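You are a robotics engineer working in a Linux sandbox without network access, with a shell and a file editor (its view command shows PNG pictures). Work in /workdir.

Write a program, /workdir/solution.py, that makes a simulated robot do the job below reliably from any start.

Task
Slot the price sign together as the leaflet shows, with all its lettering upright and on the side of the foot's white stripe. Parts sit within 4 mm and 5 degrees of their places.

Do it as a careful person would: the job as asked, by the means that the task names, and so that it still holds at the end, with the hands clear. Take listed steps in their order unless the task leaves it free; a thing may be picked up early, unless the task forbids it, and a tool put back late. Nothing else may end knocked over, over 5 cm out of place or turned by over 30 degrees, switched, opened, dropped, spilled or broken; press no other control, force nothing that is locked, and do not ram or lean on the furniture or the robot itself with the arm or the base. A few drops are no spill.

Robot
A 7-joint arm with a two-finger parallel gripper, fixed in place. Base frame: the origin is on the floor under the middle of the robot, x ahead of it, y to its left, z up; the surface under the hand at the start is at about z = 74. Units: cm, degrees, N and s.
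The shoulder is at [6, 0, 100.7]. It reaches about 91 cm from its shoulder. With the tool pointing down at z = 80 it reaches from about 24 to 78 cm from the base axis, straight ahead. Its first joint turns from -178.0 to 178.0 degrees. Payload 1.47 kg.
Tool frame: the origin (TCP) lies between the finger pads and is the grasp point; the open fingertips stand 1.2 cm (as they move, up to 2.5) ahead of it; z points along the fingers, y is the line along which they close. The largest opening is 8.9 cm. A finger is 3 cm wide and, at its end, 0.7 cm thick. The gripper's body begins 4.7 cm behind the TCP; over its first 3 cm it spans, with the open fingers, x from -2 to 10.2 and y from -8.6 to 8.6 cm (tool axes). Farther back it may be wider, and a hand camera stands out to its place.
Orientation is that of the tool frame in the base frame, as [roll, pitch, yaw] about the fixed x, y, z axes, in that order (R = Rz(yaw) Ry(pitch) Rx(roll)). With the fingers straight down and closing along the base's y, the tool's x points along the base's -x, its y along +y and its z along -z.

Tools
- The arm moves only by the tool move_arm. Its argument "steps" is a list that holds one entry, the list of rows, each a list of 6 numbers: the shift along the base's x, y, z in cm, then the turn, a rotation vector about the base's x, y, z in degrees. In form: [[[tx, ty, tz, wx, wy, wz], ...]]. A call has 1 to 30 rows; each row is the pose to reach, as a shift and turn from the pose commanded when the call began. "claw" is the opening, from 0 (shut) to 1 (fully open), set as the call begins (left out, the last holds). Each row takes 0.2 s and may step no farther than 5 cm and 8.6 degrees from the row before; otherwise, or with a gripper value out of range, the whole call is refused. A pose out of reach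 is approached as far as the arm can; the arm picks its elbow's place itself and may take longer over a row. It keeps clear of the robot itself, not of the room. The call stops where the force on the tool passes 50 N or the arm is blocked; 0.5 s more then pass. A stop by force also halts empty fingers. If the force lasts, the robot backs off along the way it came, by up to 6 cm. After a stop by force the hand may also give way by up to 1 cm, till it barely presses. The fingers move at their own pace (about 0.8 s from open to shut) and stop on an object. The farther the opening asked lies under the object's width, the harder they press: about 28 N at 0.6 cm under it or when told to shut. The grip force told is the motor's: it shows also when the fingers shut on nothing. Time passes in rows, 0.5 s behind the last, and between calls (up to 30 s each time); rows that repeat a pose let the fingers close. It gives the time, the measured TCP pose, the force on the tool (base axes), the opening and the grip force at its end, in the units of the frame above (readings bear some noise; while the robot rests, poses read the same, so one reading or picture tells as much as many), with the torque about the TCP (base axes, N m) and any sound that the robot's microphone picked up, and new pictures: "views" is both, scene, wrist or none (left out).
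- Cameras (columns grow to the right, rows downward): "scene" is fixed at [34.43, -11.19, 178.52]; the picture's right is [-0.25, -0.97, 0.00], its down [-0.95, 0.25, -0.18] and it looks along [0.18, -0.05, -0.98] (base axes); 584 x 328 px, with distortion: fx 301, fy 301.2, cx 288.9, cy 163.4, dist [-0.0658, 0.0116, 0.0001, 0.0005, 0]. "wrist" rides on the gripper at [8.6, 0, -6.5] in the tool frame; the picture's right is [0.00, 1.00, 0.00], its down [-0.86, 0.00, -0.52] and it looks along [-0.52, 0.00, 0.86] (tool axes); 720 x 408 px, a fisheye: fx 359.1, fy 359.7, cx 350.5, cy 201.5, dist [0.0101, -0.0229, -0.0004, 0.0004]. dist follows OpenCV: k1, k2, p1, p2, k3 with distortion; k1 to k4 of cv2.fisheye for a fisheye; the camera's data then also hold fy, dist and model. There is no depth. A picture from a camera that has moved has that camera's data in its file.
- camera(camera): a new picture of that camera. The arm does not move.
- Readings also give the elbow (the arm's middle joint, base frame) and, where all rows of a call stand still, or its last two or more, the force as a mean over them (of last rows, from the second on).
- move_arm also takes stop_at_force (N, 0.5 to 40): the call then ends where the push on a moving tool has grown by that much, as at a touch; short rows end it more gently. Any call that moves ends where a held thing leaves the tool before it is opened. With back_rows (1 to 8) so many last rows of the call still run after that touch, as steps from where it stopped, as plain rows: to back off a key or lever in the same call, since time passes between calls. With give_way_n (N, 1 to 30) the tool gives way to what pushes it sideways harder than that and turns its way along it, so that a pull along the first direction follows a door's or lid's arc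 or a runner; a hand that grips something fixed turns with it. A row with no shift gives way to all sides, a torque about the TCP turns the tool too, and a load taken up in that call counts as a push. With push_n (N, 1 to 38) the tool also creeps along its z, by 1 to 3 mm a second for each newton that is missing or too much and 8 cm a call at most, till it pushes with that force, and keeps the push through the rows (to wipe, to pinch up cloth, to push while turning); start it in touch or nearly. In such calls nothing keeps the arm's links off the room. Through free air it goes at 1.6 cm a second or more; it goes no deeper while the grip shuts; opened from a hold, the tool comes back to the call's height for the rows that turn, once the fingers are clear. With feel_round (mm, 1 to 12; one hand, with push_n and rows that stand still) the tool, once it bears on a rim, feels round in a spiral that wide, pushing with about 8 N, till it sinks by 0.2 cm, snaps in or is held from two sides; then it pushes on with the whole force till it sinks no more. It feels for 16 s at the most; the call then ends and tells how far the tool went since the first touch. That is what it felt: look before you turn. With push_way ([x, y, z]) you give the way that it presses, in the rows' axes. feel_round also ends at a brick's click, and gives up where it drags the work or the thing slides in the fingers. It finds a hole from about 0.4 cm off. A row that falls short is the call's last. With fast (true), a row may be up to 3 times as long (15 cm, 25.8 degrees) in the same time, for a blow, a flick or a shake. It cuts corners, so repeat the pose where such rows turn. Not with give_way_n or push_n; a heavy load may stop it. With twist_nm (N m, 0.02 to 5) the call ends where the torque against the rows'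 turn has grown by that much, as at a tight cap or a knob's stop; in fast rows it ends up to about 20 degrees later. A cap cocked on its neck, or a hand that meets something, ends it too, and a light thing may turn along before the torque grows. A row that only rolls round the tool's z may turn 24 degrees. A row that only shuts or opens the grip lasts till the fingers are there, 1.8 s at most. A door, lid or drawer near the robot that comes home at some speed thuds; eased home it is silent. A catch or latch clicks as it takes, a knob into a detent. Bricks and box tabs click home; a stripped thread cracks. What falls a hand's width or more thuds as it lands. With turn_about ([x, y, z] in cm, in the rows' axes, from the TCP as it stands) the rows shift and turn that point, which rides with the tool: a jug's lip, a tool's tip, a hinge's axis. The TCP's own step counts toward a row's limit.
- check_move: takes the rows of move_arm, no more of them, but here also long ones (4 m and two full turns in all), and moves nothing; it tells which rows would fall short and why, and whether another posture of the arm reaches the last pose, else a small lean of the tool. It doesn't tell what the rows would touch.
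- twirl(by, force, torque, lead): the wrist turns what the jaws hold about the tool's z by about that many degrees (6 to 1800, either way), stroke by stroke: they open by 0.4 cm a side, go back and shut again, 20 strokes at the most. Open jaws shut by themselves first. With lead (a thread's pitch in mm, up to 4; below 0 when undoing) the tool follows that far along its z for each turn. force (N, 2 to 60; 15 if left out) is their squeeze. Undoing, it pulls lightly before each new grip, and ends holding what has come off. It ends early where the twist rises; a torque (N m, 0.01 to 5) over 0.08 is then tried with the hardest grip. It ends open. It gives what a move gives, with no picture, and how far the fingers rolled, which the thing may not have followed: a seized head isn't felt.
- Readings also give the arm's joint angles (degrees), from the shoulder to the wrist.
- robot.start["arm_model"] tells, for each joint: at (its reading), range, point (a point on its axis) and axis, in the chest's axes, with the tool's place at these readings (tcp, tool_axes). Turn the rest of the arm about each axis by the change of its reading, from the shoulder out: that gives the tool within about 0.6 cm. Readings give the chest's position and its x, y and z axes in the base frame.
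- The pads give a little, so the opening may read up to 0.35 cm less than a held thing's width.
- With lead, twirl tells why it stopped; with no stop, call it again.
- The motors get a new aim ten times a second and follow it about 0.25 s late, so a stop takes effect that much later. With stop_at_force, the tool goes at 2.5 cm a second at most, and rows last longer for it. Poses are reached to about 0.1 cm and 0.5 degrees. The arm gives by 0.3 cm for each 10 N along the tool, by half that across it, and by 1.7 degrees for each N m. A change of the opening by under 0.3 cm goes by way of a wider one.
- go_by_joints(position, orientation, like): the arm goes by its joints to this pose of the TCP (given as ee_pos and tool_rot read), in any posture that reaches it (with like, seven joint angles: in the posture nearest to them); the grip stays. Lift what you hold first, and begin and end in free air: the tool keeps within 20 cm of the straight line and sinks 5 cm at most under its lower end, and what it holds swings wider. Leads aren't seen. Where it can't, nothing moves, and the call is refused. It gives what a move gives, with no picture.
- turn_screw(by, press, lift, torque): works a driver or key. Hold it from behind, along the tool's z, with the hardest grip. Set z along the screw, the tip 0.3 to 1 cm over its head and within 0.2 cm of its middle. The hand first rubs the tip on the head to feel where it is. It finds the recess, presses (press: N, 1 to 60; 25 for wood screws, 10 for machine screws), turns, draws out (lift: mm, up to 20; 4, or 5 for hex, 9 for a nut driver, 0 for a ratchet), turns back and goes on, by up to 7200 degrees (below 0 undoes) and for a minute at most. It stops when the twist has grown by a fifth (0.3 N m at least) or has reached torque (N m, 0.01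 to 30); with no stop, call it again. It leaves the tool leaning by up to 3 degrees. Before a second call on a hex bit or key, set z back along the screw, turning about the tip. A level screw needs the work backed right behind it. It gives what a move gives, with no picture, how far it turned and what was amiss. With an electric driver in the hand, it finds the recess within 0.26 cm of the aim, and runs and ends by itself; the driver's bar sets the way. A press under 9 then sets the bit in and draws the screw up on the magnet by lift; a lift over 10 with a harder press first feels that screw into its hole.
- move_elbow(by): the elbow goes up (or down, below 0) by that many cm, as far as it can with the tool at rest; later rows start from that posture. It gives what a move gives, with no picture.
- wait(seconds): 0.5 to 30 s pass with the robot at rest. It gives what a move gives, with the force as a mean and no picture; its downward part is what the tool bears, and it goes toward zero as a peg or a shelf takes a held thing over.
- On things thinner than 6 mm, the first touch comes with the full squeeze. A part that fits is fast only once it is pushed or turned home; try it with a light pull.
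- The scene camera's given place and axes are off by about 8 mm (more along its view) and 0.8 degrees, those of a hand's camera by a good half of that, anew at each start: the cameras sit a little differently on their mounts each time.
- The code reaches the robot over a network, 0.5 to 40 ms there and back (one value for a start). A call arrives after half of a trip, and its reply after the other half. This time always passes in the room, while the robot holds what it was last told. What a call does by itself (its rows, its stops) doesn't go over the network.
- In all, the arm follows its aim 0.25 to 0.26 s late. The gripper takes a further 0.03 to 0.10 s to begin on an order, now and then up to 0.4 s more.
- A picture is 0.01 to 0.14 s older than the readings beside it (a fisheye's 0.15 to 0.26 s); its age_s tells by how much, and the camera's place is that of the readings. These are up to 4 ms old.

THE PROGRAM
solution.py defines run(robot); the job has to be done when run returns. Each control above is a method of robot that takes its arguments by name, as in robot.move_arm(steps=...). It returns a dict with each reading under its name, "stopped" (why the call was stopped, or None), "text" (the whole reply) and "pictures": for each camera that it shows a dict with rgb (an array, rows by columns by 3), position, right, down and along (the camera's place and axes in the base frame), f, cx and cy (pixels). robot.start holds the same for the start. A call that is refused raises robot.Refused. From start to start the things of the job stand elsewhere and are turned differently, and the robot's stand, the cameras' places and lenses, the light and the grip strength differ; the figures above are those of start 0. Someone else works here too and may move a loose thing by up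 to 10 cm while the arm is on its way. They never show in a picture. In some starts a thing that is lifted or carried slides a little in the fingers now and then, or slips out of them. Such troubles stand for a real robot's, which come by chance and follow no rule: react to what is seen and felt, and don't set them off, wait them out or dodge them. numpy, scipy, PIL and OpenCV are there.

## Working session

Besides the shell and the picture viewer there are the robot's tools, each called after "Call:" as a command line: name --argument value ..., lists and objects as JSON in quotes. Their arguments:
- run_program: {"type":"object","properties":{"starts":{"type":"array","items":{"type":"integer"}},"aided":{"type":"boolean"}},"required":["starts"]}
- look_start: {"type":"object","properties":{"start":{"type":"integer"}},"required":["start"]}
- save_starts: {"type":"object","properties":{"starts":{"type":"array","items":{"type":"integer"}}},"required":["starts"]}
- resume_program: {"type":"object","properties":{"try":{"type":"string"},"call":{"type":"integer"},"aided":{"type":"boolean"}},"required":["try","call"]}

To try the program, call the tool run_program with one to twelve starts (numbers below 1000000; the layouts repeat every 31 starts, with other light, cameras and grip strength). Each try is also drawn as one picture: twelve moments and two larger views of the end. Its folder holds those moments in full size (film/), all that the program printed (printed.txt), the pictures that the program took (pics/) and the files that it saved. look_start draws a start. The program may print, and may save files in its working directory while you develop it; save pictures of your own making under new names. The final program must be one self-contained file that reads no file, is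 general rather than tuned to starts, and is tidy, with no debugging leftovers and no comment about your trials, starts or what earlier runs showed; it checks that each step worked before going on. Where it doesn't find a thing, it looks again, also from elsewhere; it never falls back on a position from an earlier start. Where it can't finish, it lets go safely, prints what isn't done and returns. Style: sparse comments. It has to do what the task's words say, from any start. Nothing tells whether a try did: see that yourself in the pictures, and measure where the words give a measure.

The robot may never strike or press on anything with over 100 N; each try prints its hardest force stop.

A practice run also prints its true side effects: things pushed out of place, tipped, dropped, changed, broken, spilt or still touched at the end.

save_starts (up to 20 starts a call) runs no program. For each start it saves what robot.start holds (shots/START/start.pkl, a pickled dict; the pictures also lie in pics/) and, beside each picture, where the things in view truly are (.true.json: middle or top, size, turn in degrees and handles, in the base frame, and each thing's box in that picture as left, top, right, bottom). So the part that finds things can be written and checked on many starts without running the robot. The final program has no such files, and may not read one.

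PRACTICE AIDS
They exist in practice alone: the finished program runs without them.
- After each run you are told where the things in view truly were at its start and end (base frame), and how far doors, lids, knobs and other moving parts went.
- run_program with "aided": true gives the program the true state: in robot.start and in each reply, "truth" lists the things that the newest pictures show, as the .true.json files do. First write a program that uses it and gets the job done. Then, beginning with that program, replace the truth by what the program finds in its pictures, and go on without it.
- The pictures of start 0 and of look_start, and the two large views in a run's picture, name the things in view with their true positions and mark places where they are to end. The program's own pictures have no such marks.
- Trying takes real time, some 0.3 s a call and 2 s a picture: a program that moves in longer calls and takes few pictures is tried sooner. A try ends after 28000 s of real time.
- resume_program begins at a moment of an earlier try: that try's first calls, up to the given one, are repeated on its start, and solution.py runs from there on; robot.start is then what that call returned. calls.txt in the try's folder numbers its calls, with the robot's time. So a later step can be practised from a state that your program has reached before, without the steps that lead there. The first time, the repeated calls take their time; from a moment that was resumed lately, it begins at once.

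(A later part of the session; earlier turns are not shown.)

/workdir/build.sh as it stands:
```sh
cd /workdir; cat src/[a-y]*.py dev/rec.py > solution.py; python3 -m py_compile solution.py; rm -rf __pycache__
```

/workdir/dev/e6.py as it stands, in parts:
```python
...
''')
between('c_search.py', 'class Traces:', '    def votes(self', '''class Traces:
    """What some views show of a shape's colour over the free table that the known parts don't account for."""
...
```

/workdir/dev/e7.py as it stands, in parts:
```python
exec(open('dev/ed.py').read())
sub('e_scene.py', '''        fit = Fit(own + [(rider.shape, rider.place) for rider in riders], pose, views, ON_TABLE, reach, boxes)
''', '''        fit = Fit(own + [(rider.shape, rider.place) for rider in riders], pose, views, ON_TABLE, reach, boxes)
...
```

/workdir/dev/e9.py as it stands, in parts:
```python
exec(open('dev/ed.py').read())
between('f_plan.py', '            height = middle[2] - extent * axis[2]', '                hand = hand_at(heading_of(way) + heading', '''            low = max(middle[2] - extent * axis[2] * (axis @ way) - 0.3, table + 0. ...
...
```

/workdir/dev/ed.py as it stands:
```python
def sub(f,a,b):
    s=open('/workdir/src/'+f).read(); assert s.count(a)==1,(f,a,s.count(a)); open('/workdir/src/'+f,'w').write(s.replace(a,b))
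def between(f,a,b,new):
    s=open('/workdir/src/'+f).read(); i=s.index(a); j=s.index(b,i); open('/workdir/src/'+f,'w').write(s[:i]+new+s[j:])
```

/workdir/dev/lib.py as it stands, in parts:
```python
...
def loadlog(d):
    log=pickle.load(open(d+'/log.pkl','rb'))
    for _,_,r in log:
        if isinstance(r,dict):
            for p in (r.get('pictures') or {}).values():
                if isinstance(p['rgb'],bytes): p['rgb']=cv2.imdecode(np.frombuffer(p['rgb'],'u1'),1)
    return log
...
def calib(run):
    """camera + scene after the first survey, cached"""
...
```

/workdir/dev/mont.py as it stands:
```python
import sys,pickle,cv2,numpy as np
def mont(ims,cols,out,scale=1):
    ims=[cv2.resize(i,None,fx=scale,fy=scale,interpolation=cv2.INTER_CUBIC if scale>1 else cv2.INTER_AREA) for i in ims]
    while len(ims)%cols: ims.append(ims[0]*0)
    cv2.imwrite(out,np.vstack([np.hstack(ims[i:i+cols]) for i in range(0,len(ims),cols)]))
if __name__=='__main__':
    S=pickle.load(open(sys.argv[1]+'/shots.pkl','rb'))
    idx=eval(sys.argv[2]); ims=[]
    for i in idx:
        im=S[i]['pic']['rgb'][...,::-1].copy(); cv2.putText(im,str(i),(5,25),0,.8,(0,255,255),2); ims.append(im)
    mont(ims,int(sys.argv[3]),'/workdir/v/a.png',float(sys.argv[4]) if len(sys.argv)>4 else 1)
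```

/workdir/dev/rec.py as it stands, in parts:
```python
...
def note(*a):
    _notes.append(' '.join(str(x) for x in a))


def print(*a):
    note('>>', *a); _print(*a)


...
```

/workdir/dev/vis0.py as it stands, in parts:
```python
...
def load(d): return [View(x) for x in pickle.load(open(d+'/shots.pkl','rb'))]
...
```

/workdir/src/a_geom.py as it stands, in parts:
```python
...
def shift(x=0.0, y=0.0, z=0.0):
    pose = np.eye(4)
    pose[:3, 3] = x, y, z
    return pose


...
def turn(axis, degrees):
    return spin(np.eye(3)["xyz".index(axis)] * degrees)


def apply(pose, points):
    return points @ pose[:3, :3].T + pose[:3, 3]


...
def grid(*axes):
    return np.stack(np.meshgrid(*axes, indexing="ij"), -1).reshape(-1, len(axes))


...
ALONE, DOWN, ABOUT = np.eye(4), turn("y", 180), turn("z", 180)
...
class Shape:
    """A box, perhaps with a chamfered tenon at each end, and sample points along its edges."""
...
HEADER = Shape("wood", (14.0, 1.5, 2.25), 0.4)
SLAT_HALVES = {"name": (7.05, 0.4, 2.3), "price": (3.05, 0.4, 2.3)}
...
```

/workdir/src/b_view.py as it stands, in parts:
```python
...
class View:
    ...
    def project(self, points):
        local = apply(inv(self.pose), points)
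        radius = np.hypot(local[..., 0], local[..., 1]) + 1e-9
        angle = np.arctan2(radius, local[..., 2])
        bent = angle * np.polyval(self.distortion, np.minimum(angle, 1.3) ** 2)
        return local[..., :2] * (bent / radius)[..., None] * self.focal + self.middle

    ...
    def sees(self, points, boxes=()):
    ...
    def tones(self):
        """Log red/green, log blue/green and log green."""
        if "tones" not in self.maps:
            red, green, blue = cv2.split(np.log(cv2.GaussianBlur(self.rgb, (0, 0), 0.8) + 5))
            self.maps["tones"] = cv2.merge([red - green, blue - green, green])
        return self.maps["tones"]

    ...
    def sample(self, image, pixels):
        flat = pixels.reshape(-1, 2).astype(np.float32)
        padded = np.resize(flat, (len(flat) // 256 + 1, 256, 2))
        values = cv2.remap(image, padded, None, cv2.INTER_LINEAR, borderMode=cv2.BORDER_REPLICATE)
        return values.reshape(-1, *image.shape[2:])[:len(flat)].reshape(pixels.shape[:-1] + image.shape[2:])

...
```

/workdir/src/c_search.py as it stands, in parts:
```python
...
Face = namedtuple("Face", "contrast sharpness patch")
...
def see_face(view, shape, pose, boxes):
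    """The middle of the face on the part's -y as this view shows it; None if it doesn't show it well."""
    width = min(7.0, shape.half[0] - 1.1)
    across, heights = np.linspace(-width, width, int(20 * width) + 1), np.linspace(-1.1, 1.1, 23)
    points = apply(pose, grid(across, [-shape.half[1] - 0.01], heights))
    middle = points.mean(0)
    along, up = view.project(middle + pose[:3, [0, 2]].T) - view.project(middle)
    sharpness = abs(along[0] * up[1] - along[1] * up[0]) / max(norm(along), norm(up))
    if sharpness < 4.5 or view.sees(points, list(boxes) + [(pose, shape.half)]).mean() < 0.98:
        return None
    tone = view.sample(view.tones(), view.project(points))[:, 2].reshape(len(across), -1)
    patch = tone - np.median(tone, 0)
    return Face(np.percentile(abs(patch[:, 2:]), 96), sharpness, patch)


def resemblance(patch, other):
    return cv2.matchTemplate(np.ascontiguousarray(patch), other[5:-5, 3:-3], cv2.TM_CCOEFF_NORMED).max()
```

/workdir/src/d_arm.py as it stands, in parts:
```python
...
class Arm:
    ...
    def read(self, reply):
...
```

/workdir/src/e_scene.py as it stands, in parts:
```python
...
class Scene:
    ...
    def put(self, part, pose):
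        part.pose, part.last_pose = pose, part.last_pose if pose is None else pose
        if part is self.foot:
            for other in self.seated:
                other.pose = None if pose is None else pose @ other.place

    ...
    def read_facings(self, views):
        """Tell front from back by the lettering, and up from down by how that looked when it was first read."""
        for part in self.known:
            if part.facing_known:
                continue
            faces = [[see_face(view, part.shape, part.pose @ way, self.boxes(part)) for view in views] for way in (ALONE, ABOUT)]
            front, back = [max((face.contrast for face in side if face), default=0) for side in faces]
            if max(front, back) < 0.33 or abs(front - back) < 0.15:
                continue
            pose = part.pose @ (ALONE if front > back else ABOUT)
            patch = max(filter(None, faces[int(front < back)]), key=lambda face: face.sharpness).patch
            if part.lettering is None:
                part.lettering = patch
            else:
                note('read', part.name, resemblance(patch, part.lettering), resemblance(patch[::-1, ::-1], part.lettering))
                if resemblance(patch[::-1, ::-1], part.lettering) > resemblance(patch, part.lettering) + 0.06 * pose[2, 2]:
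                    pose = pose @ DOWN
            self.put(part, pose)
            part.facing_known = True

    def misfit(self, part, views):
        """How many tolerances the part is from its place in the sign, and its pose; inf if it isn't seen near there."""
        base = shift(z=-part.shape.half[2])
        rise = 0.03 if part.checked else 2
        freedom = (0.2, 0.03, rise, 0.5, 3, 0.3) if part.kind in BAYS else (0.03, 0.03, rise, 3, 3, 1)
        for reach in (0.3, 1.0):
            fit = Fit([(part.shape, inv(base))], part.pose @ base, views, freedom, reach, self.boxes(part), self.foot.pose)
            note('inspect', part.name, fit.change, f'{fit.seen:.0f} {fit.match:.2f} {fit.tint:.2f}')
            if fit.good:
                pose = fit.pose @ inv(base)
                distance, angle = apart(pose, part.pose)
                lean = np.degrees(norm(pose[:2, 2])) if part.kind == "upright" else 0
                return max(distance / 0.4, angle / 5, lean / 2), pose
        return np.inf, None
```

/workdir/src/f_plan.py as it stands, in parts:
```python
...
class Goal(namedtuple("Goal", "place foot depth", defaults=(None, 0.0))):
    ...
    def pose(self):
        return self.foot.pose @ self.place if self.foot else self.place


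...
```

```bash
cd /workdir/dev; cat > t12.py <<'EOF'
from lib import *
import lib, multiprocessing as mp
lib.note=lambda *a:None
SH={'name':Shape('red',SLAT_HALVES['name'],.2),'price':Shape('red',SLAT_HALVES['price'],.2),'rail':HEADER}
def raw(view, shape, pose, boxes):
    width = min(7.0, shape.half[0] - 1.1)
    across, heights = np.linspace(-width, width, int(20 * width) + 1), np.linspace(-1.1, 1.1, 23)
    points = apply(pose, grid(across, [-shape.half[1] - 0.01], heights))
    middle = points.mean(0)
    along, up = view.project(middle + pose[:3, [0, 2]].T) - view.project(middle)
    sharpness = abs(along[0] * up[1] - along[1] * up[0]) / max(norm(along), norm(up))
    if sharpness < 4.5 or view.sees(points, list(boxes) + [(pose, shape.half)]).mean() < 0.98: return None
    return sharpness, view.sample(view.tones(), view.project(points))[:, 2].reshape(len(across), -1)
def one(run):
    cam,sc,V=calib(run); L=loadlog('../runs/'+run); out=[]
    for n,v in V.items():
        tr=L[n][2].get('truth')
        if not tr or v.opening<8: continue
        if any(t['tilt']>4 and t['name'].endswith(('slat','rail')) for t in tr): continue
        P=lambda t: shift(*t['centre'])@turn('z',t['yaw'])@(turn('x',90) if t['name'].endswith('upright') and t['tilt']>45 else ALONE)
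        for t in tr:
            if not t['name'].endswith(('slat','rail')): continue
            shape=SH['rail' if t['name'].endswith('rail') else t['name'].split()[1]]
            boxes=[(P(o),np.array(o['size'])/2) for o in tr if o is not t and o['name'].endswith(('slat','rail','upright','foot','rest'))]
            for side,way in enumerate((ALONE,ABOUT)):
                f=raw(v,shape,P(t)@way,boxes)
                if f: out.append((run,t['name'],side,n,t['centre'][2],*f))
        v.maps.clear()
    return out
runs=sorted(os.path.basename(d) for d in glob.glob('../runs/02[2-8]_*') if os.path.exists(d+'/calib.pkl'))
with mp.Pool(2) as P: R=sum(P.map(one,runs,1),[])
pickle.dump(R,open('faces.pkl','wb')); print(len(R))
EOF
OMP_NUM_THREADS=1 timeout 570 python3 t12.py; cat > t13.py <<'EOF'
from lib import *
R=pickle.load(open('faces.pkl','rb'))
def old(t): return np.percentile(abs((t-np.median(t,0))[:,2:]),96)
def new(s):
    def f(t):
        p=t-np.median(t,0); p=p-cv2.GaussianBlur(p,(0,0),sigmaX=s,sigmaY=s,borderType=cv2.BORDER_REFLECT); return np.percentile(abs(p[:,2:]),96)
    return f
def med(t):
    p=t-np.median(t,0); p=p-np.median(p,1)[:,None]*0; 
    b=cv2.GaussianBlur(p,(0,0),1.2)-cv2.GaussianBlur(p,(0,0),4); return np.percentile(abs(b[:,2:]),96)
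for name,f in (('old',old),('hp5',new(5)),('hp3',new(3)),('dog',med)):
    print(name)
    for nm in sorted({r[1] for r in R}):
        a=[np.array([f(r[-1]) for r in R if r[1]==nm and r[2]==s and (r[4]<78 or s==1 or 1)]) for s in (0,1)]
        print(f'  {nm:18s} front n={len(a[0])}',np.percentile(a[0],[0,2,10,50]),f' back n={len(a[1])}',np.percentile(a[1],[50,90,98,100]) if len(a[1]) else '')
EOF
python3 t13.py
```

```text
3174
old
  blue name slat     front n=295 [0.47 0.52 0.72 0.85]  back n=204 [0.11 0.15 0.17 0.18]
  blue price slat    front n=423 [0.63 0.66 0.77 0.93]  back n=153 [0.13 0.21 0.26 0.27]
  header rail        front n=227 [0.41 0.52 0.57 0.65]  back n=174 [0.07 0.12 0.15 0.18]
  red name slat      front n=222 [0.59 0.76 0.88 1.08]  back n=214 [0.08 0.12 0.13 0.17]
  red price slat     front n=408 [0.67 0.78 0.84 1.08]  back n=113 [0.1  0.39 0.65 0.73]
  yellow name slat   front n=202 [0.26 0.33 0.39 0.52]  back n=137 [0.13 0.22 0.24 0.34]
  yellow price slat  front n=351 [0.25 0.28 0.39 0.56]  back n=51 [0.14 0.22 0.23 0.24]
hp5
  blue name slat     front n=295 [0.28 0.3  0.39 0.47]  back n=204 [0.03 0.03 0.05 0.1 ]
  blue price slat    front n=423 [0.25 0.27 0.35 0.48]  back n=153 [0.06 0.13 0.16 0.17]
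  header rail        front n=227 [0.28 0.34 0.36 0.44]  back n=174 [0.02 0.03 0.03 0.03]
  red name slat      front n=222 [0.34 0.46 0.55 0.69]  back n=214 [0.02 0.03 0.04 0.17]
  red price slat     front n=408 [0.36 0.42 0.48 0.61]  back n=113 [0.06 0.21 0.36 0.4 ]
  yellow name slat   front n=202 [0.18 0.21 0.29 0.4 ]  back n=137 [0.03 0.04 0.07 0.09]
  yellow price slat  front n=351 [0.14 0.15 0.22 0.35]  back n=51 [0.07 0.09 0.11 0.12]
hp3
  blue name slat     front n=295 [0.17 0.19 0.27 0.34]  back n=204 [0.02 0.02 0.03 0.08]
  blue price slat    front n=423 [0.14 0.16 0.21 0.33]  back n=153 [0.05 0.12 0.15 0.16]
  header rail        front n=227 [0.2  0.22 0.25 0.3 ]  back n=174 [0.02 0.02 0.02 0.02]
  red name slat      front n=222 [0.22 0.31 0.39 0.48]  back n=214 [0.02 0.02 0.03 0.12]
  red price slat     front n=408 [0.24 0.27 0.32 0.43]  back n=113 [0.05 0.16 0.22 0.25]
  yellow name slat   front n=202 [0.13 0.15 0.23 0.32]  back n=137 [0.02 0.02 0.04 0.07]
  yellow price slat  front n=351 [0.1  0.1  0.16 0.27]  back n=51 [0.04 0.08 0.1  0.1 ]
dog
  blue name slat     front n=295 [0.19 0.21 0.28 0.33]  back n=204 [0.02 0.02 0.03 0.08]
  blue price slat    front n=423 [0.17 0.18 0.23 0.31]  back n=153 [0.04 0.11 0.14 0.15]
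  header rail        front n=227 [0.2  0.24 0.26 0.3 ]  back n=174 [0.01 0.02 0.02 0.02]
  red name slat      front n=222 [0.24 0.32 0.38 0.48]  back n=214 [0.02 0.02 0.03 0.12]
  red price slat     front n=408 [0.24 0.29 0.33 0.43]  back n=113 [0.04 0.2  0.29 0.33]
  yellow name slat   front n=202 [0.13 0.15 0.2  0.26]  back n=137 [0.02 0.03 0.05 0.06]
  yellow price slat  front n=351 [0.1  0.1  0.15 0.23]  back n=51 [0.05 0.06 0.07 0.08]
```

```bash
cd /workdir/dev; cat >> t13.py <<'EOF'
f=new(5)
B=sorted([r for r in R if r[2]==1],key=lambda r:-f(r[-1]))[:40]
print([(r[0][2:],r[1][:8],r[3],r[4],round(float(f(r[-1])),2)) for r in B])
B2=sorted([r for r in R if r[2]==0],key=lambda r:f(r[-1]))[:20]
print([(r[0][2:],r[1][:8],r[3],r[4],round(float(f(r[-1])),2),round(r[5],1)) for r in B2])
def im(t):
    p=(t-np.median(t,0)).T[::-1]; o=np.full((23,60),0.);o[:,:min(60,p.shape[1])]=p[:,:60]; return cv2.cvtColor(np.uint8((o*150+128).clip(0,255)),cv2.COLOR_GRAY2BGR)
mont([im(r[-1]) for r in B+B2],5,'../v/a.png',3)
EOF
python3 t13.py | tail -2
```

```text
[('7_start43', 'red pric', 205, 83.7, 0.4), ('7_start2', 'red pric', 331, 83.7, 0.36), ('7_start2', 'red pric', 371, 83.7, 0.36), ('7_start43', 'red pric', 272, 83.7, 0.35), ('8_start44', 'red pric', 399, 83.7, 0.33), ('7_start2', 'red pric', 349, 83.7, 0.32), ('7_start2', 'red pric', 244, 83.7, 0.31), ('8_start44', 'red pric', 345, 83.7, 0.28), ('8_start44', 'red pric', 381, 83.7, 0.27), ('7_start33', 'red pric', 434, 83.7, 0.25), ('8_start44', 'red pric', 363, 83.7, 0.23), ('2_start12', 'red pric', 623, 83.7, 0.22), ('3_start25', 'red pric', 229, 83.7, 0.19), ('7_start43', 'red pric', 223, 83.7, 0.18), ('8_start5', 'red pric', 309, 83.7, 0.18), ('3_start25', 'red pric', 249, 83.7, 0.18), ('2_start13', 'blue pri', 235, 79.1,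 0.17), ('8_start46', 'red pric', 323, 83.7, 0.17), ('8_start5', 'blue pri', 272, 79.1, 0.17), ('7_start33', 'red pric', 311, 83.7, 0.17), ('3_start25', 'red pric', 287, 83.7, 0.17), ('8_start47', 'red name', 341, 83.7, 0.17), ('2_start13', 'blue pri', 271, 79.1, 0.16), ('8_start5', 'blue pri', 292, 79.1, 0.16), ('8_start5', 'blue pri', 252, 79.1, 0.16), ('3_start25', 'red pric', 269, 83.7, 0.16), ('7_start33', 'blue pri', 257, 79.1, 0.15), ('8_start5', 'blue pri', 309, 79.1, 0.15), ('8_start46', 'red name', 267, 83.7, 0.15), ('7_start5', 'red pric', 502, 83.7, 0.15), ('2_start16', 'blue pri', 295, 79.1, 0.15), ('2_start13', 'blue pri', 165, 79.1, 0.15), ('8_start5', 'blue pri', 202, 79.1, 0.14), ('2_start15', 'blue pri', 288, 79.1, 0.14), ('2_start13', 'blue pri', 253, 79.1, 0.14), ('7_start13', 'blue pri', 298, 79.1, 0.14), ('7_start8', 'red pric', 393, 83.7, 0.14), ('7_start33', 'red pric', 329, 83.7, 0.14), ('7_start33', 'blue pri', 329, 79.1, 0.14), ('7_start5', 'blue pri', 502, 79.1, 0.14)]
[('3_start21', 'yellow p', 176, 76.9, 0.14, np.float64(4.5)), ('4_start21', 'yellow p', 202, 76.9, 0.14, np.float64(4.5)), ('4_start21', 'yellow p', 61, 76.9, 0.14, np.float64(4.5)), ('3_start21', 'yellow p', 61, 76.9, 0.15, np.float64(4.5)), ('4_start21', 'yellow p', 45, 76.9, 0.15, np.float64(4.5)), ('3_start21', 'yellow p', 45, 76.9, 0.15, np.float64(4.5)), ('4_start21', 'yellow p', 249, 76.9, 0.15, np.float64(4.5)), ('3_start21', 'yellow p', 152, 76.9, 0.15, np.float64(4.5)), ('3_start20', 'yellow p', 99, 76.9, 0.16, np.float64(4.6)), ('8_start44', 'yellow p', 31, 76.9, 0.16, np.float64(5.1)), ('3_start20', 'yellow p', 52, 76.9, 0.16, np.float64(4.6)), ('8_start47', 'yellow p', 160, 76.9, 0.16, np.float64(5.1)), ('8_start44', 'yellow p', 6, 76.9, 0.17, np.float64(5.1)), ('8_start47',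 'yellow n', 158, 76.9, 0.18, np.float64(5.6)), ('3_start18', 'yellow p', 296, 76.9, 0.19, np.float64(4.9)), ('3_start29', 'yellow p', 147, 76.9, 0.19, np.float64(4.5)), ('2_start22', 'yellow p', 94, 76.9, 0.2, np.float64(4.6)), ('8_start49', 'yellow p', 190, 76.9, 0.2, np.float64(5.0)), ('8_start44', 'yellow p', 149, 76.9, 0.2, np.float64(5.3)), ('3_start21', 'yellow p', 84, 76.9, 0.2, np.float64(5.6))]
```

View /workdir/v/a.png

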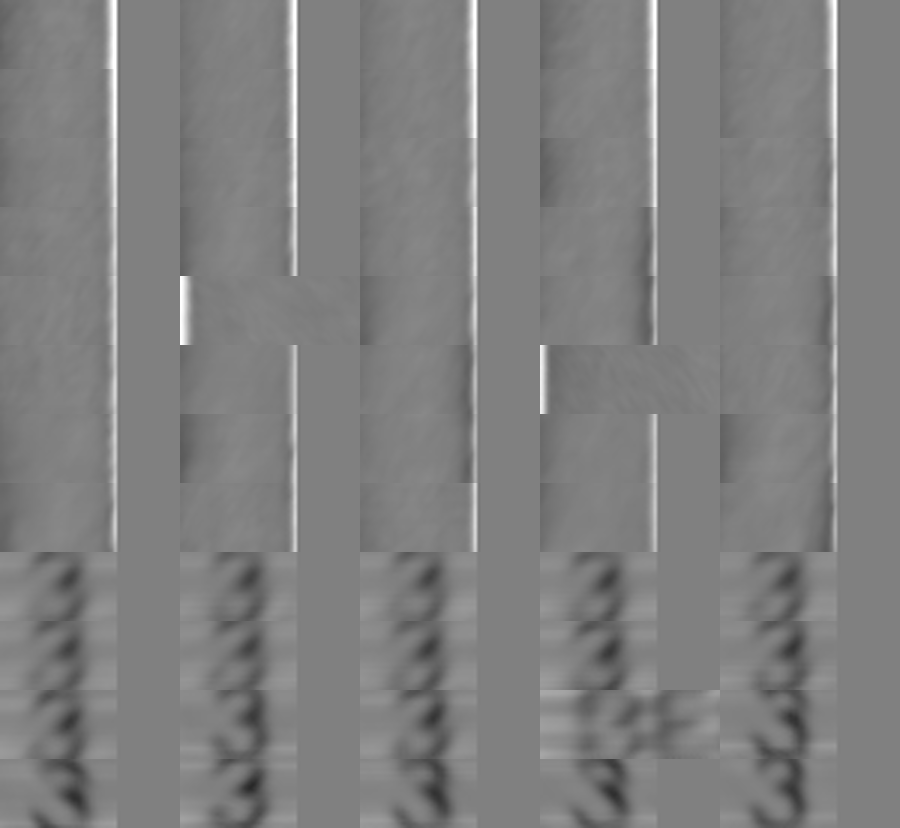

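```bash
cd /workdir/dev; cat > t14.py <<'EOF'
from lib import *
R=pickle.load(open('faces.pkl','rb'))
def f(t):
    p=t-np.median(t,0); p=p[5:-5,2:]; p=p-cv2.GaussianBlur(p,(0,0),5); return np.percentile(abs(p),96)
for nm in sorted({r[1] for r in R}):
    a=[np.array([f(r[-1]) for r in R if r[1]==nm and r[2]==s]) for s in (0,1)]
    print(f'  {nm:18s} front n={len(a[0])}',np.percentile(a[0],[0,2,10,50]),f' back n={len(a[1])}',np.percentile(a[1],[50,90,98,100]) if len(a[1]) else '')
    rs=[];bs=[];mg=[]
    for run in {r[0] for r in R}:
        F=[r[-1]-np.median(r[-1],0) for r in R if r[0]==run and r[1]==nm and r[2]==0]
        B=[r[-1]-np.median(r[-1],0) for r in R if r[0]==run and r[1]==nm and r[2]==1]
        if F:
            rs+=[resemblance(p,F[0]) for p in F[1:]]; mg+=[resemblance(p,F[0])-resemblance(p[::-1,::-1],F[0]) for p in F[1:]]; bs+=[max(resemblance(p,F[0]),resemblance(p[::-1,::-1],F[0])) for p in B]
    print('      res',np.percentile(rs,[0,2,10,50]),'margin',np.percentile(mg,[0,2,10,50]),'back',np.percentile(bs,[50,90,100]))
EOF
python3 t14.py
```

```text
  blue name slat     front n=295 [0.29 0.31 0.4  0.48]  back n=204 [0.02 0.02 0.03 0.03]
      res [0.88 0.89 0.93 0.97] margin [0.34 0.36 0.38 0.44] back [0.36 0.48 0.56]
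  blue price slat    front n=423 [0.26 0.28 0.35 0.5 ]  back n=153 [0.03 0.04 0.05 0.07]
      res [0.87 0.92 0.94 0.98] margin [0.1  0.16 0.21 0.34] back [0.58 0.68 0.8 ]
  header rail        front n=227 [0.3  0.35 0.38 0.45]  back n=174 [0.02 0.03 0.03 0.03]
      res [0.84 0.87 0.92 0.97] margin [0.56 0.57 0.65 0.7 ] back [0.04 0.13 0.27]
  red name slat      front n=222 [0.36 0.48 0.57 0.71]  back n=214 [0.02 0.03 0.03 0.03]
      res [0.87 0.94 0.96 0.97] margin [0.68 0.75 0.77 0.8 ] back [0.36 0.48 0.65]
  red price slat     front n=408 [0.42 0.46 0.51 0.65]  back n=113 [0.03 0.03 0.04 0.05]
      res [0.88 0.9  0.93 0.97] margin [0.14 0.22 0.29 0.41] back [0.59 0.7  0.78]
  yellow name slat   front n=202 [0.19 0.21 0.3  0.4 ]  back n=137 [0.02 0.04 0.06 0.09]
      res [0.75 0.78 0.86 0.92] margin [0.36 0.48 0.52 0.58] back [0.11 0.28 0.43]
  yellow price slat  front n=351 [0.15 0.17 0.25 0.38]  back n=51 [0.04 0.07 0.08 0.09]
      res [0.76 0.81 0.89 0.97] margin [0.32 0.4  0.53 0.77] back [0.08 0.51 0.83]
```

```bash
cd /workdir; cat > dev/e10.py <<'EOF'
exec(open('dev/ed.py').read())
sub('c_search.py', '''    return Face(np.percentile(abs(patch[:, 2:]), 96), sharpness, patch)
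''', '''    strokes = patch[5:-5, 2:] - cv2.GaussianBlur(patch[5:-5, 2:], (0, 0), 5)
    return Face(np.percentile(abs(strokes), 96), sharpness, patch)
''')
between('e_scene.py', '            if max(front, back) < 0.33', '    def misfit(', '''            if max(front, back) < 0.18 or abs(front - back) < 0.09:
                continue
            pose = part.pose @ (ALONE if front > back else ABOUT)
            patch = max(filter(None, faces[int(front < back)]), key=lambda face: face.sharpness).patch
            if part.lettering is None:
                part.lettering = patch
            upright, inverted = resemblance(patch, part.lettering), resemblance(patch[::-1, ::-1], part.lettering)
            note('read', part.name, f'{front:.2f} {back:.2f}', upright, inverted)
            if max(upright, inverted) > 0.5:
                self.put(part, pose @ DOWN if inverted > upright + 0.06 * pose[2, 2] else pose)
                part.facing_known = True

''')
EOF
python3 dev/e10.py; cd dev; cat p1.py | head -40; (OMP_NUM_THREADS=1 nohup python3 p1.py > p1_new3.txt 2>&1 &) ; cd ..; sh build.sh; for s in 41 44 47 5; do echo == $s; grep -n ">>" runs/028_start$s/trace.txt | cut -c1-150; done
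```

```text
from lib import *
from truth import truth,start
import time,lib
from multiprocessing import Pool
class R:
    Refused=Exception
def scene_from_truth(job,s):
    sc=job.scene; ups=list(sc.uprights); seen=set()
    for t in truth(s):
        T=shift(*t['centre'])@turn('z',t['yaw']); n=t['name']
        if n=='grooved upright':
            if ups: p=ups.pop(); p.pose=T@turn('x',90)
        else:
            for p in sc.parts:
                if p.name=={'sign foot':'foot','header rail':'header'}.get(n,n): p.pose=T
    order={'name':dict(red=-1,yellow=0,blue=1),'price':dict(yellow=-1,blue=0,red=1)}
    for k in order:
        sl=[p for p in sc.slats if p.kind==k]; kn=[p for p in sl if p.pose is not None]
        if kn:
            mid=kn[0].pose@shift(y=-5.5*order[k][kn[0].shape.colour])
            for p in sl: p.pose=mid@shift(y=5.5*order[k][p.shape.colour])
            sc.rests[k].pose=shift(z=-2.1)@mid
    for p in sc.parts: p.facing_known=True
    sc.free=np.zeros((len(AREA_X),len(AREA_Y)),bool); sc.free[(AREA_X>28)&(AREA_X<79)]=True
    ymin=min(p.pose[1,3] for p in sc.uprights if p.pose is not None)-4
    sc.free[:,AREA_Y<ymin]=False; sc.free[:,AREA_Y>sc.rests['name'].pose[1,3]+8]=False
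    job.camera.back=np.where(AREA_Y>sc.rests['price'].pose[1,3]-6,86,78.7)
def order(job):
    toward=apply(inv(job.scene.foot.pose),job.arm.shoulder)[0]; job.steps[:3]=sorted(job.steps[:3],key=lambda step: step[1][0,3]*toward)
def one(s):
    out=[]; r=R(); r.start=start(s); job=Job(r); scene_from_truth(job,s); sc=job.scene; pl=job.planner; t0=time.time()
    def take(part,goals):
        plan=pl.plan(part,goals)
        if plan is None: return False
        job.held,job.hold,job.width=part,inv(plan.grip.pose),plan.grip.width
        rk=round(norm(turn_between(ALONE,plan.rock))); ln=round(np.degrees(np.arccos(min(1,abs(plan.grip.pose[2,2])))))
        out.append(f'{part.name[0]}{part.kind[0]}{plan.cost:.1f}'+(f'r{rk}' if rk else '')+(f'l{ln}' if ln not in(0,45) else '')+(f'z{abs(plan.grip.pose[2,3]):.1f}' if part.kind=='upright' and abs(plan.grip.pose[2,3])>1 else '')+('T' if plan.opening-plan.grip.width<2 else ''))
        part.pose=None
        return True
    def put(goals):
== 41
27:>> test drops [{'name': np.str_('upright'), 'where': np.str_('over'), 'skip': 0, 'last': None}, {'name': np.str_('yellow name slat'), 'where': np.s
35:>> TEST DROP upright over
61:>> Trouble: the upright is not in its place 
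158:>> Trouble: the fingers did not get the upright squarely 
378:>> TEST DROP yellow name slat lift
380:>> Trouble: the arm was stopped: the held thing left the tool; the commanded pose is now the measured one 
438:>> Trouble: the yellow name slat is no longer where it was 
== 44
27:>> test drops [{'name': np.str_('upright'), 'where': np.str_('lift'), 'skip': 0, 'last': None}, {'name': np.str_('red name slat'), 'where': np.str_
29:>> TEST DROP upright lift
31:>> Trouble: the arm was stopped: the held thing left the tool; the commanded pose is now the measured one 
233:>> TEST DROP red name slat way
235:>> Trouble: the arm was stopped: the held thing left the tool; the commanded pose is now the measured one 
312:>> Trouble: the red name slat is no longer where it was 
345:>> Trouble: the arm was stopped: stopped in row 6: the held thing left the tool; the commanded pose is now the measured one 
== 47
39:>> test drops [{'name': np.str_('upright'), 'where': np.str_('over'), 'skip': 1, 'last': None}, {'name': np.str_('header'), 'where': np.str_('end')
80:>> TEST DROP upright over
106:>> Trouble: the upright is not in its place 
153:>> Trouble: the upright has slid too far 
197:>> Trouble: the fingers did not get the upright squarely 
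493:>> TEST DROP header end
495:>> Trouble: the arm was stopped: the held thing left the tool; the commanded pose is now the measured one 
== 5
27:>> test drops [{'name': np.str_('upright'), 'where': np.str_('way'), 'skip': 1, 'last': None}, {'name': np.str_('blue price slat'), 'where': np.str
30:>> Trouble: the arm was stopped: stopped in row 6: the held thing left the tool; the commanded pose is now the measured one 
97:>> TEST DROP upright way
99:>> Trouble: the arm was stopped: the held thing left the tool; the commanded pose is now the measured one 
240:>> TEST DROP blue price slat end
242:>> Trouble: the arm was stopped: the held thing left the tool; the commanded pose is now the measured one 
```

```bash
cd /workdir/dev; cat > t15.py <<'EOF'
import pickle,glob,re,sys,collections
K=collections.Counter()
for d in sorted(glob.glob('../runs/'+sys.argv[1]+'/log.pkl')):
    L=pickle.load(open(d,'rb')); o=[]
    for n,(nm,kw,r) in enumerate(L):
        if isinstance(r,dict):
            for l in r.get('text','').split('\n'):
                k=re.sub(r'[-\d.]+','N',l.split(':')[0])[:70]; K[k]+=1
                if 'leant' in l or 'brush' in l: o.append((n,l))
    if o: print(d[8:-8],o[:4])
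for k,v in K.most_common(): print(v,k)
EOF
python3 t15.py '02[2-8]_*' | cut -c1-260
```

```text
028_start43 [(314, 'the forearm leant on something, up to 59 N'), (315, 'the forearm leant on something, up to 7 N'), (327, 'the forearm leant on something, up to 55 N'), (328, 'the forearm leant on something, up to 5 N')]
19851 clock
19851 ee_pos
19851 tool_rot
19851 force
19851 wrist_torque
19851 gripper_width
19851 finger_force
19851 joint angles
19851 elbow
19851 chest position
19851 chest axes
14047 joints allow a turn about the tool's z of
6902 mean force
855 stopped in row N
222 stops so far
54 hardest press of base, trunk or arm so far
19 heard
10 stopped
8 the forearm leant on something, up to N N
```

```bash
cd /workdir/dev; sleep 330; cat p1_new3.txt | cut -c1-170
```

```text
0 16s [0.0] uu1.0 uu1.1 uu2.1 bn0.2 bp0.2 rn0.6 rp0.2 yn0.3 yp0.2 hh0.4
1 16s [0.0] uu0.7 uu0.8 uu1.9r10 bn0.2 bp0.3 rn0.3 rp1.3r5 yn0.2 yp0.3 hh0.2
2 16s [1.9] drag[-3.36  0.99]0 hook2.1 uu0.8 uu4.3l55 uu1.6 bn0.4 bp0.4 rn0.5 rp2.0r5 yn0.5 yp0.4 hh0.2
3 14s [0.0] uu1.3 uu1.0 uu1.4 bn0.2 bp0.2 rn2.3 rp0.2 yn0.4 yp0.2 hh0.2
4 11s [0.0] uu1.4 uu1.2 uu1.9 bn0.3 bp0.3 rn0.4 rp0.3 yn0.3 yp0.3 hh0.4
5 16s [0.0] uu1.3 uu1.4 uu3.8r10 bn0.2 bp0.2 rn0.3 rp1.2r5 yn0.2 yp0.2 hh0.7
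6 16s [0.0] uu1.6 uu2.4 uu1.8 bn0.2 bp0.2 rn0.3 rp0.3 yn0.3 yp0.2 hh0.3
7 15s [0.0] uu1.4 uu1.2 uu1.2 bn0.4 bp0.5 rn0.5 rp2.3r9 yn0.4 yp0.5 hh0.6
8 29s [0.0] uu1.7 uu1.0 uu1.2 bn0.2 bp1.3r5 rn0.3 rp4.4l20T >aside rp0.7 yn0.2 yp0.2 hh0.2
9 19s [0.0] uu1.3 uu1.4 uu1.7 bn0.3 bp0.6 rn0.5 rp0.3 yn0.4 yp0.3 hh0.6
10 13s [0.0] uu1.3 uu1.1 uu1.7 bn0.4 bp0.4 rn0.6 rp1.4r5 yn0.4 yp0.4 hh0.5
11 20s [0.0] uu1.8 uu1.2 uu0.7 bn0.4 bp1.7 rn0.5 rp1.2l20 >aside rp0.2 yn0.4 yp0.6 hh0.5
12 13s [0.0] uu1.9 uu1.2 uu1.6 bn0.3 bp0.3 rn0.4 rp0.4 yn0.4 yp0.3 hh0.9
13 10s [0.0] uu0.9 uu1.2 uu4.6r18 bn0.4 bp0.5 rn0.5 rp0.5 yn0.4 yp0.5 hh0.5
14 11s [0.0] uu1.3 uu0.9 uu0.6 bn0.6 bp1.0 rn0.7 rp5.0r9l12 yn0.6 yp0.4 hh1.0
15 16s [0.7] drag[-3.48  0.38]0 hook2.1 uu1.6 uu2.1 uu1.7 bn0.4 bp0.9 rn0.4 rp3.6r9 yn0.4 yp0.4 hh0.3
16 11s [0.8] drag[-3.34  1.03]0 hook2.1 uu1.1 uu1.3 uu1.4 bn0.4 bp0.5 rn0.9 rp0.4 yn0.5 yp0.4 hh0.4
17 11s [0.0] uu1.0 uu1.7 uu1.6 bn0.2 bp0.2 rn1.5 rp2.6r9 yn0.4 yp0.2 hh0.5
18 14s [1.5] drag[-4.72  1.65]0 hook1.2 uu0.6 uu0.9 uu2.0r10 bn0.3 bp0.2 rn0.5 rp0.2 yn0.3 yp0.2 hh0.8
19 16s [1.4] drag[-3.48  0.41]0 hook2.0 uu1.3 uu1.6 uu1.9 bn0.4 bp0.5 rn0.4 rp2.6r9 yn0.4 yp0.5 hh0.4
20 13s [1.5] drag[-3.35  1.01]-12 hook1.3 uu1.0 uu1.8 uu1.6 bn0.3 bp0.4 rn0.4 rp3.0r9 yn0.4 yp0.4 hh0.5
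21 14s [inf] drag[-7.74  2.04]0 hook1.7 uu1.0 uu1.1 uu1.6 bn0.3 bp0.2 rn0.4 rp0.2 yn0.3 yp0.6 hh0.3
22 21s [0.0] uu0.6 uu0.6 uu0.6 bn0.5 bp0.4 rn0.7 rp2.9r9 yn0.5 yp0.4 hh5.6l35T >aside hh0.3
23 8s [0.0] uu0.9 uu0.6 uu0.5 bn0.3 bp0.3 rn0.3 rp2.1r9 yn0.3 yp0.2 hh0.7
24 13s [1.2] drag[-3.36  0.98]0 hook1.5 uu1.5 uu1.1 uu1.3 bn0.3 bp0.2 rn0.5 rp2.6r9 yn0.3 yp0.2 hh0.7
25 11s [0.0] uu1.0 uu0.7 uu0.6 bn0.4 bp0.4 rn0.5 rp1.6r5 yn0.4 yp0.4 hh0.3
26 22s [0.0] uu1.0 uu3.0 uu1.9 bn0.3 bp0.3 rn0.5 rp0.3 yn0.3 yp0.3 hh0.3
27 25s [0.9] drag[-3.48 -0.36]0 hook0.7 uu1.0 uu1.2 uu0.5 bn0.6 bp1.5r5 rn0.7 rp1.1l20 >aside rp0.3 yn0.6 yp0.5 hh2.3
28 16s [0.0] uu1.6 uu1.8 uu2.3 bn0.4 bp0.4 rn0.5 rp2.1r5 yn0.4 yp0.4 hh0.4
29 12s [0.0] uu1.1 uu0.6 uu0.6 bn0.5 bp0.7 rn0.6 rp0.7 yn0.5 yp0.7 hh0.6
30 13s [0.0] uu1.3 uu0.8 uu0.8 bn0.4 bp0.4 rn0.5 rp2.3r9 yn0.4 yp0.4 hh0.6
```

```bash
cd /workdir; sh build.sh; cp -r src src_029
```

```text
(no output)
```

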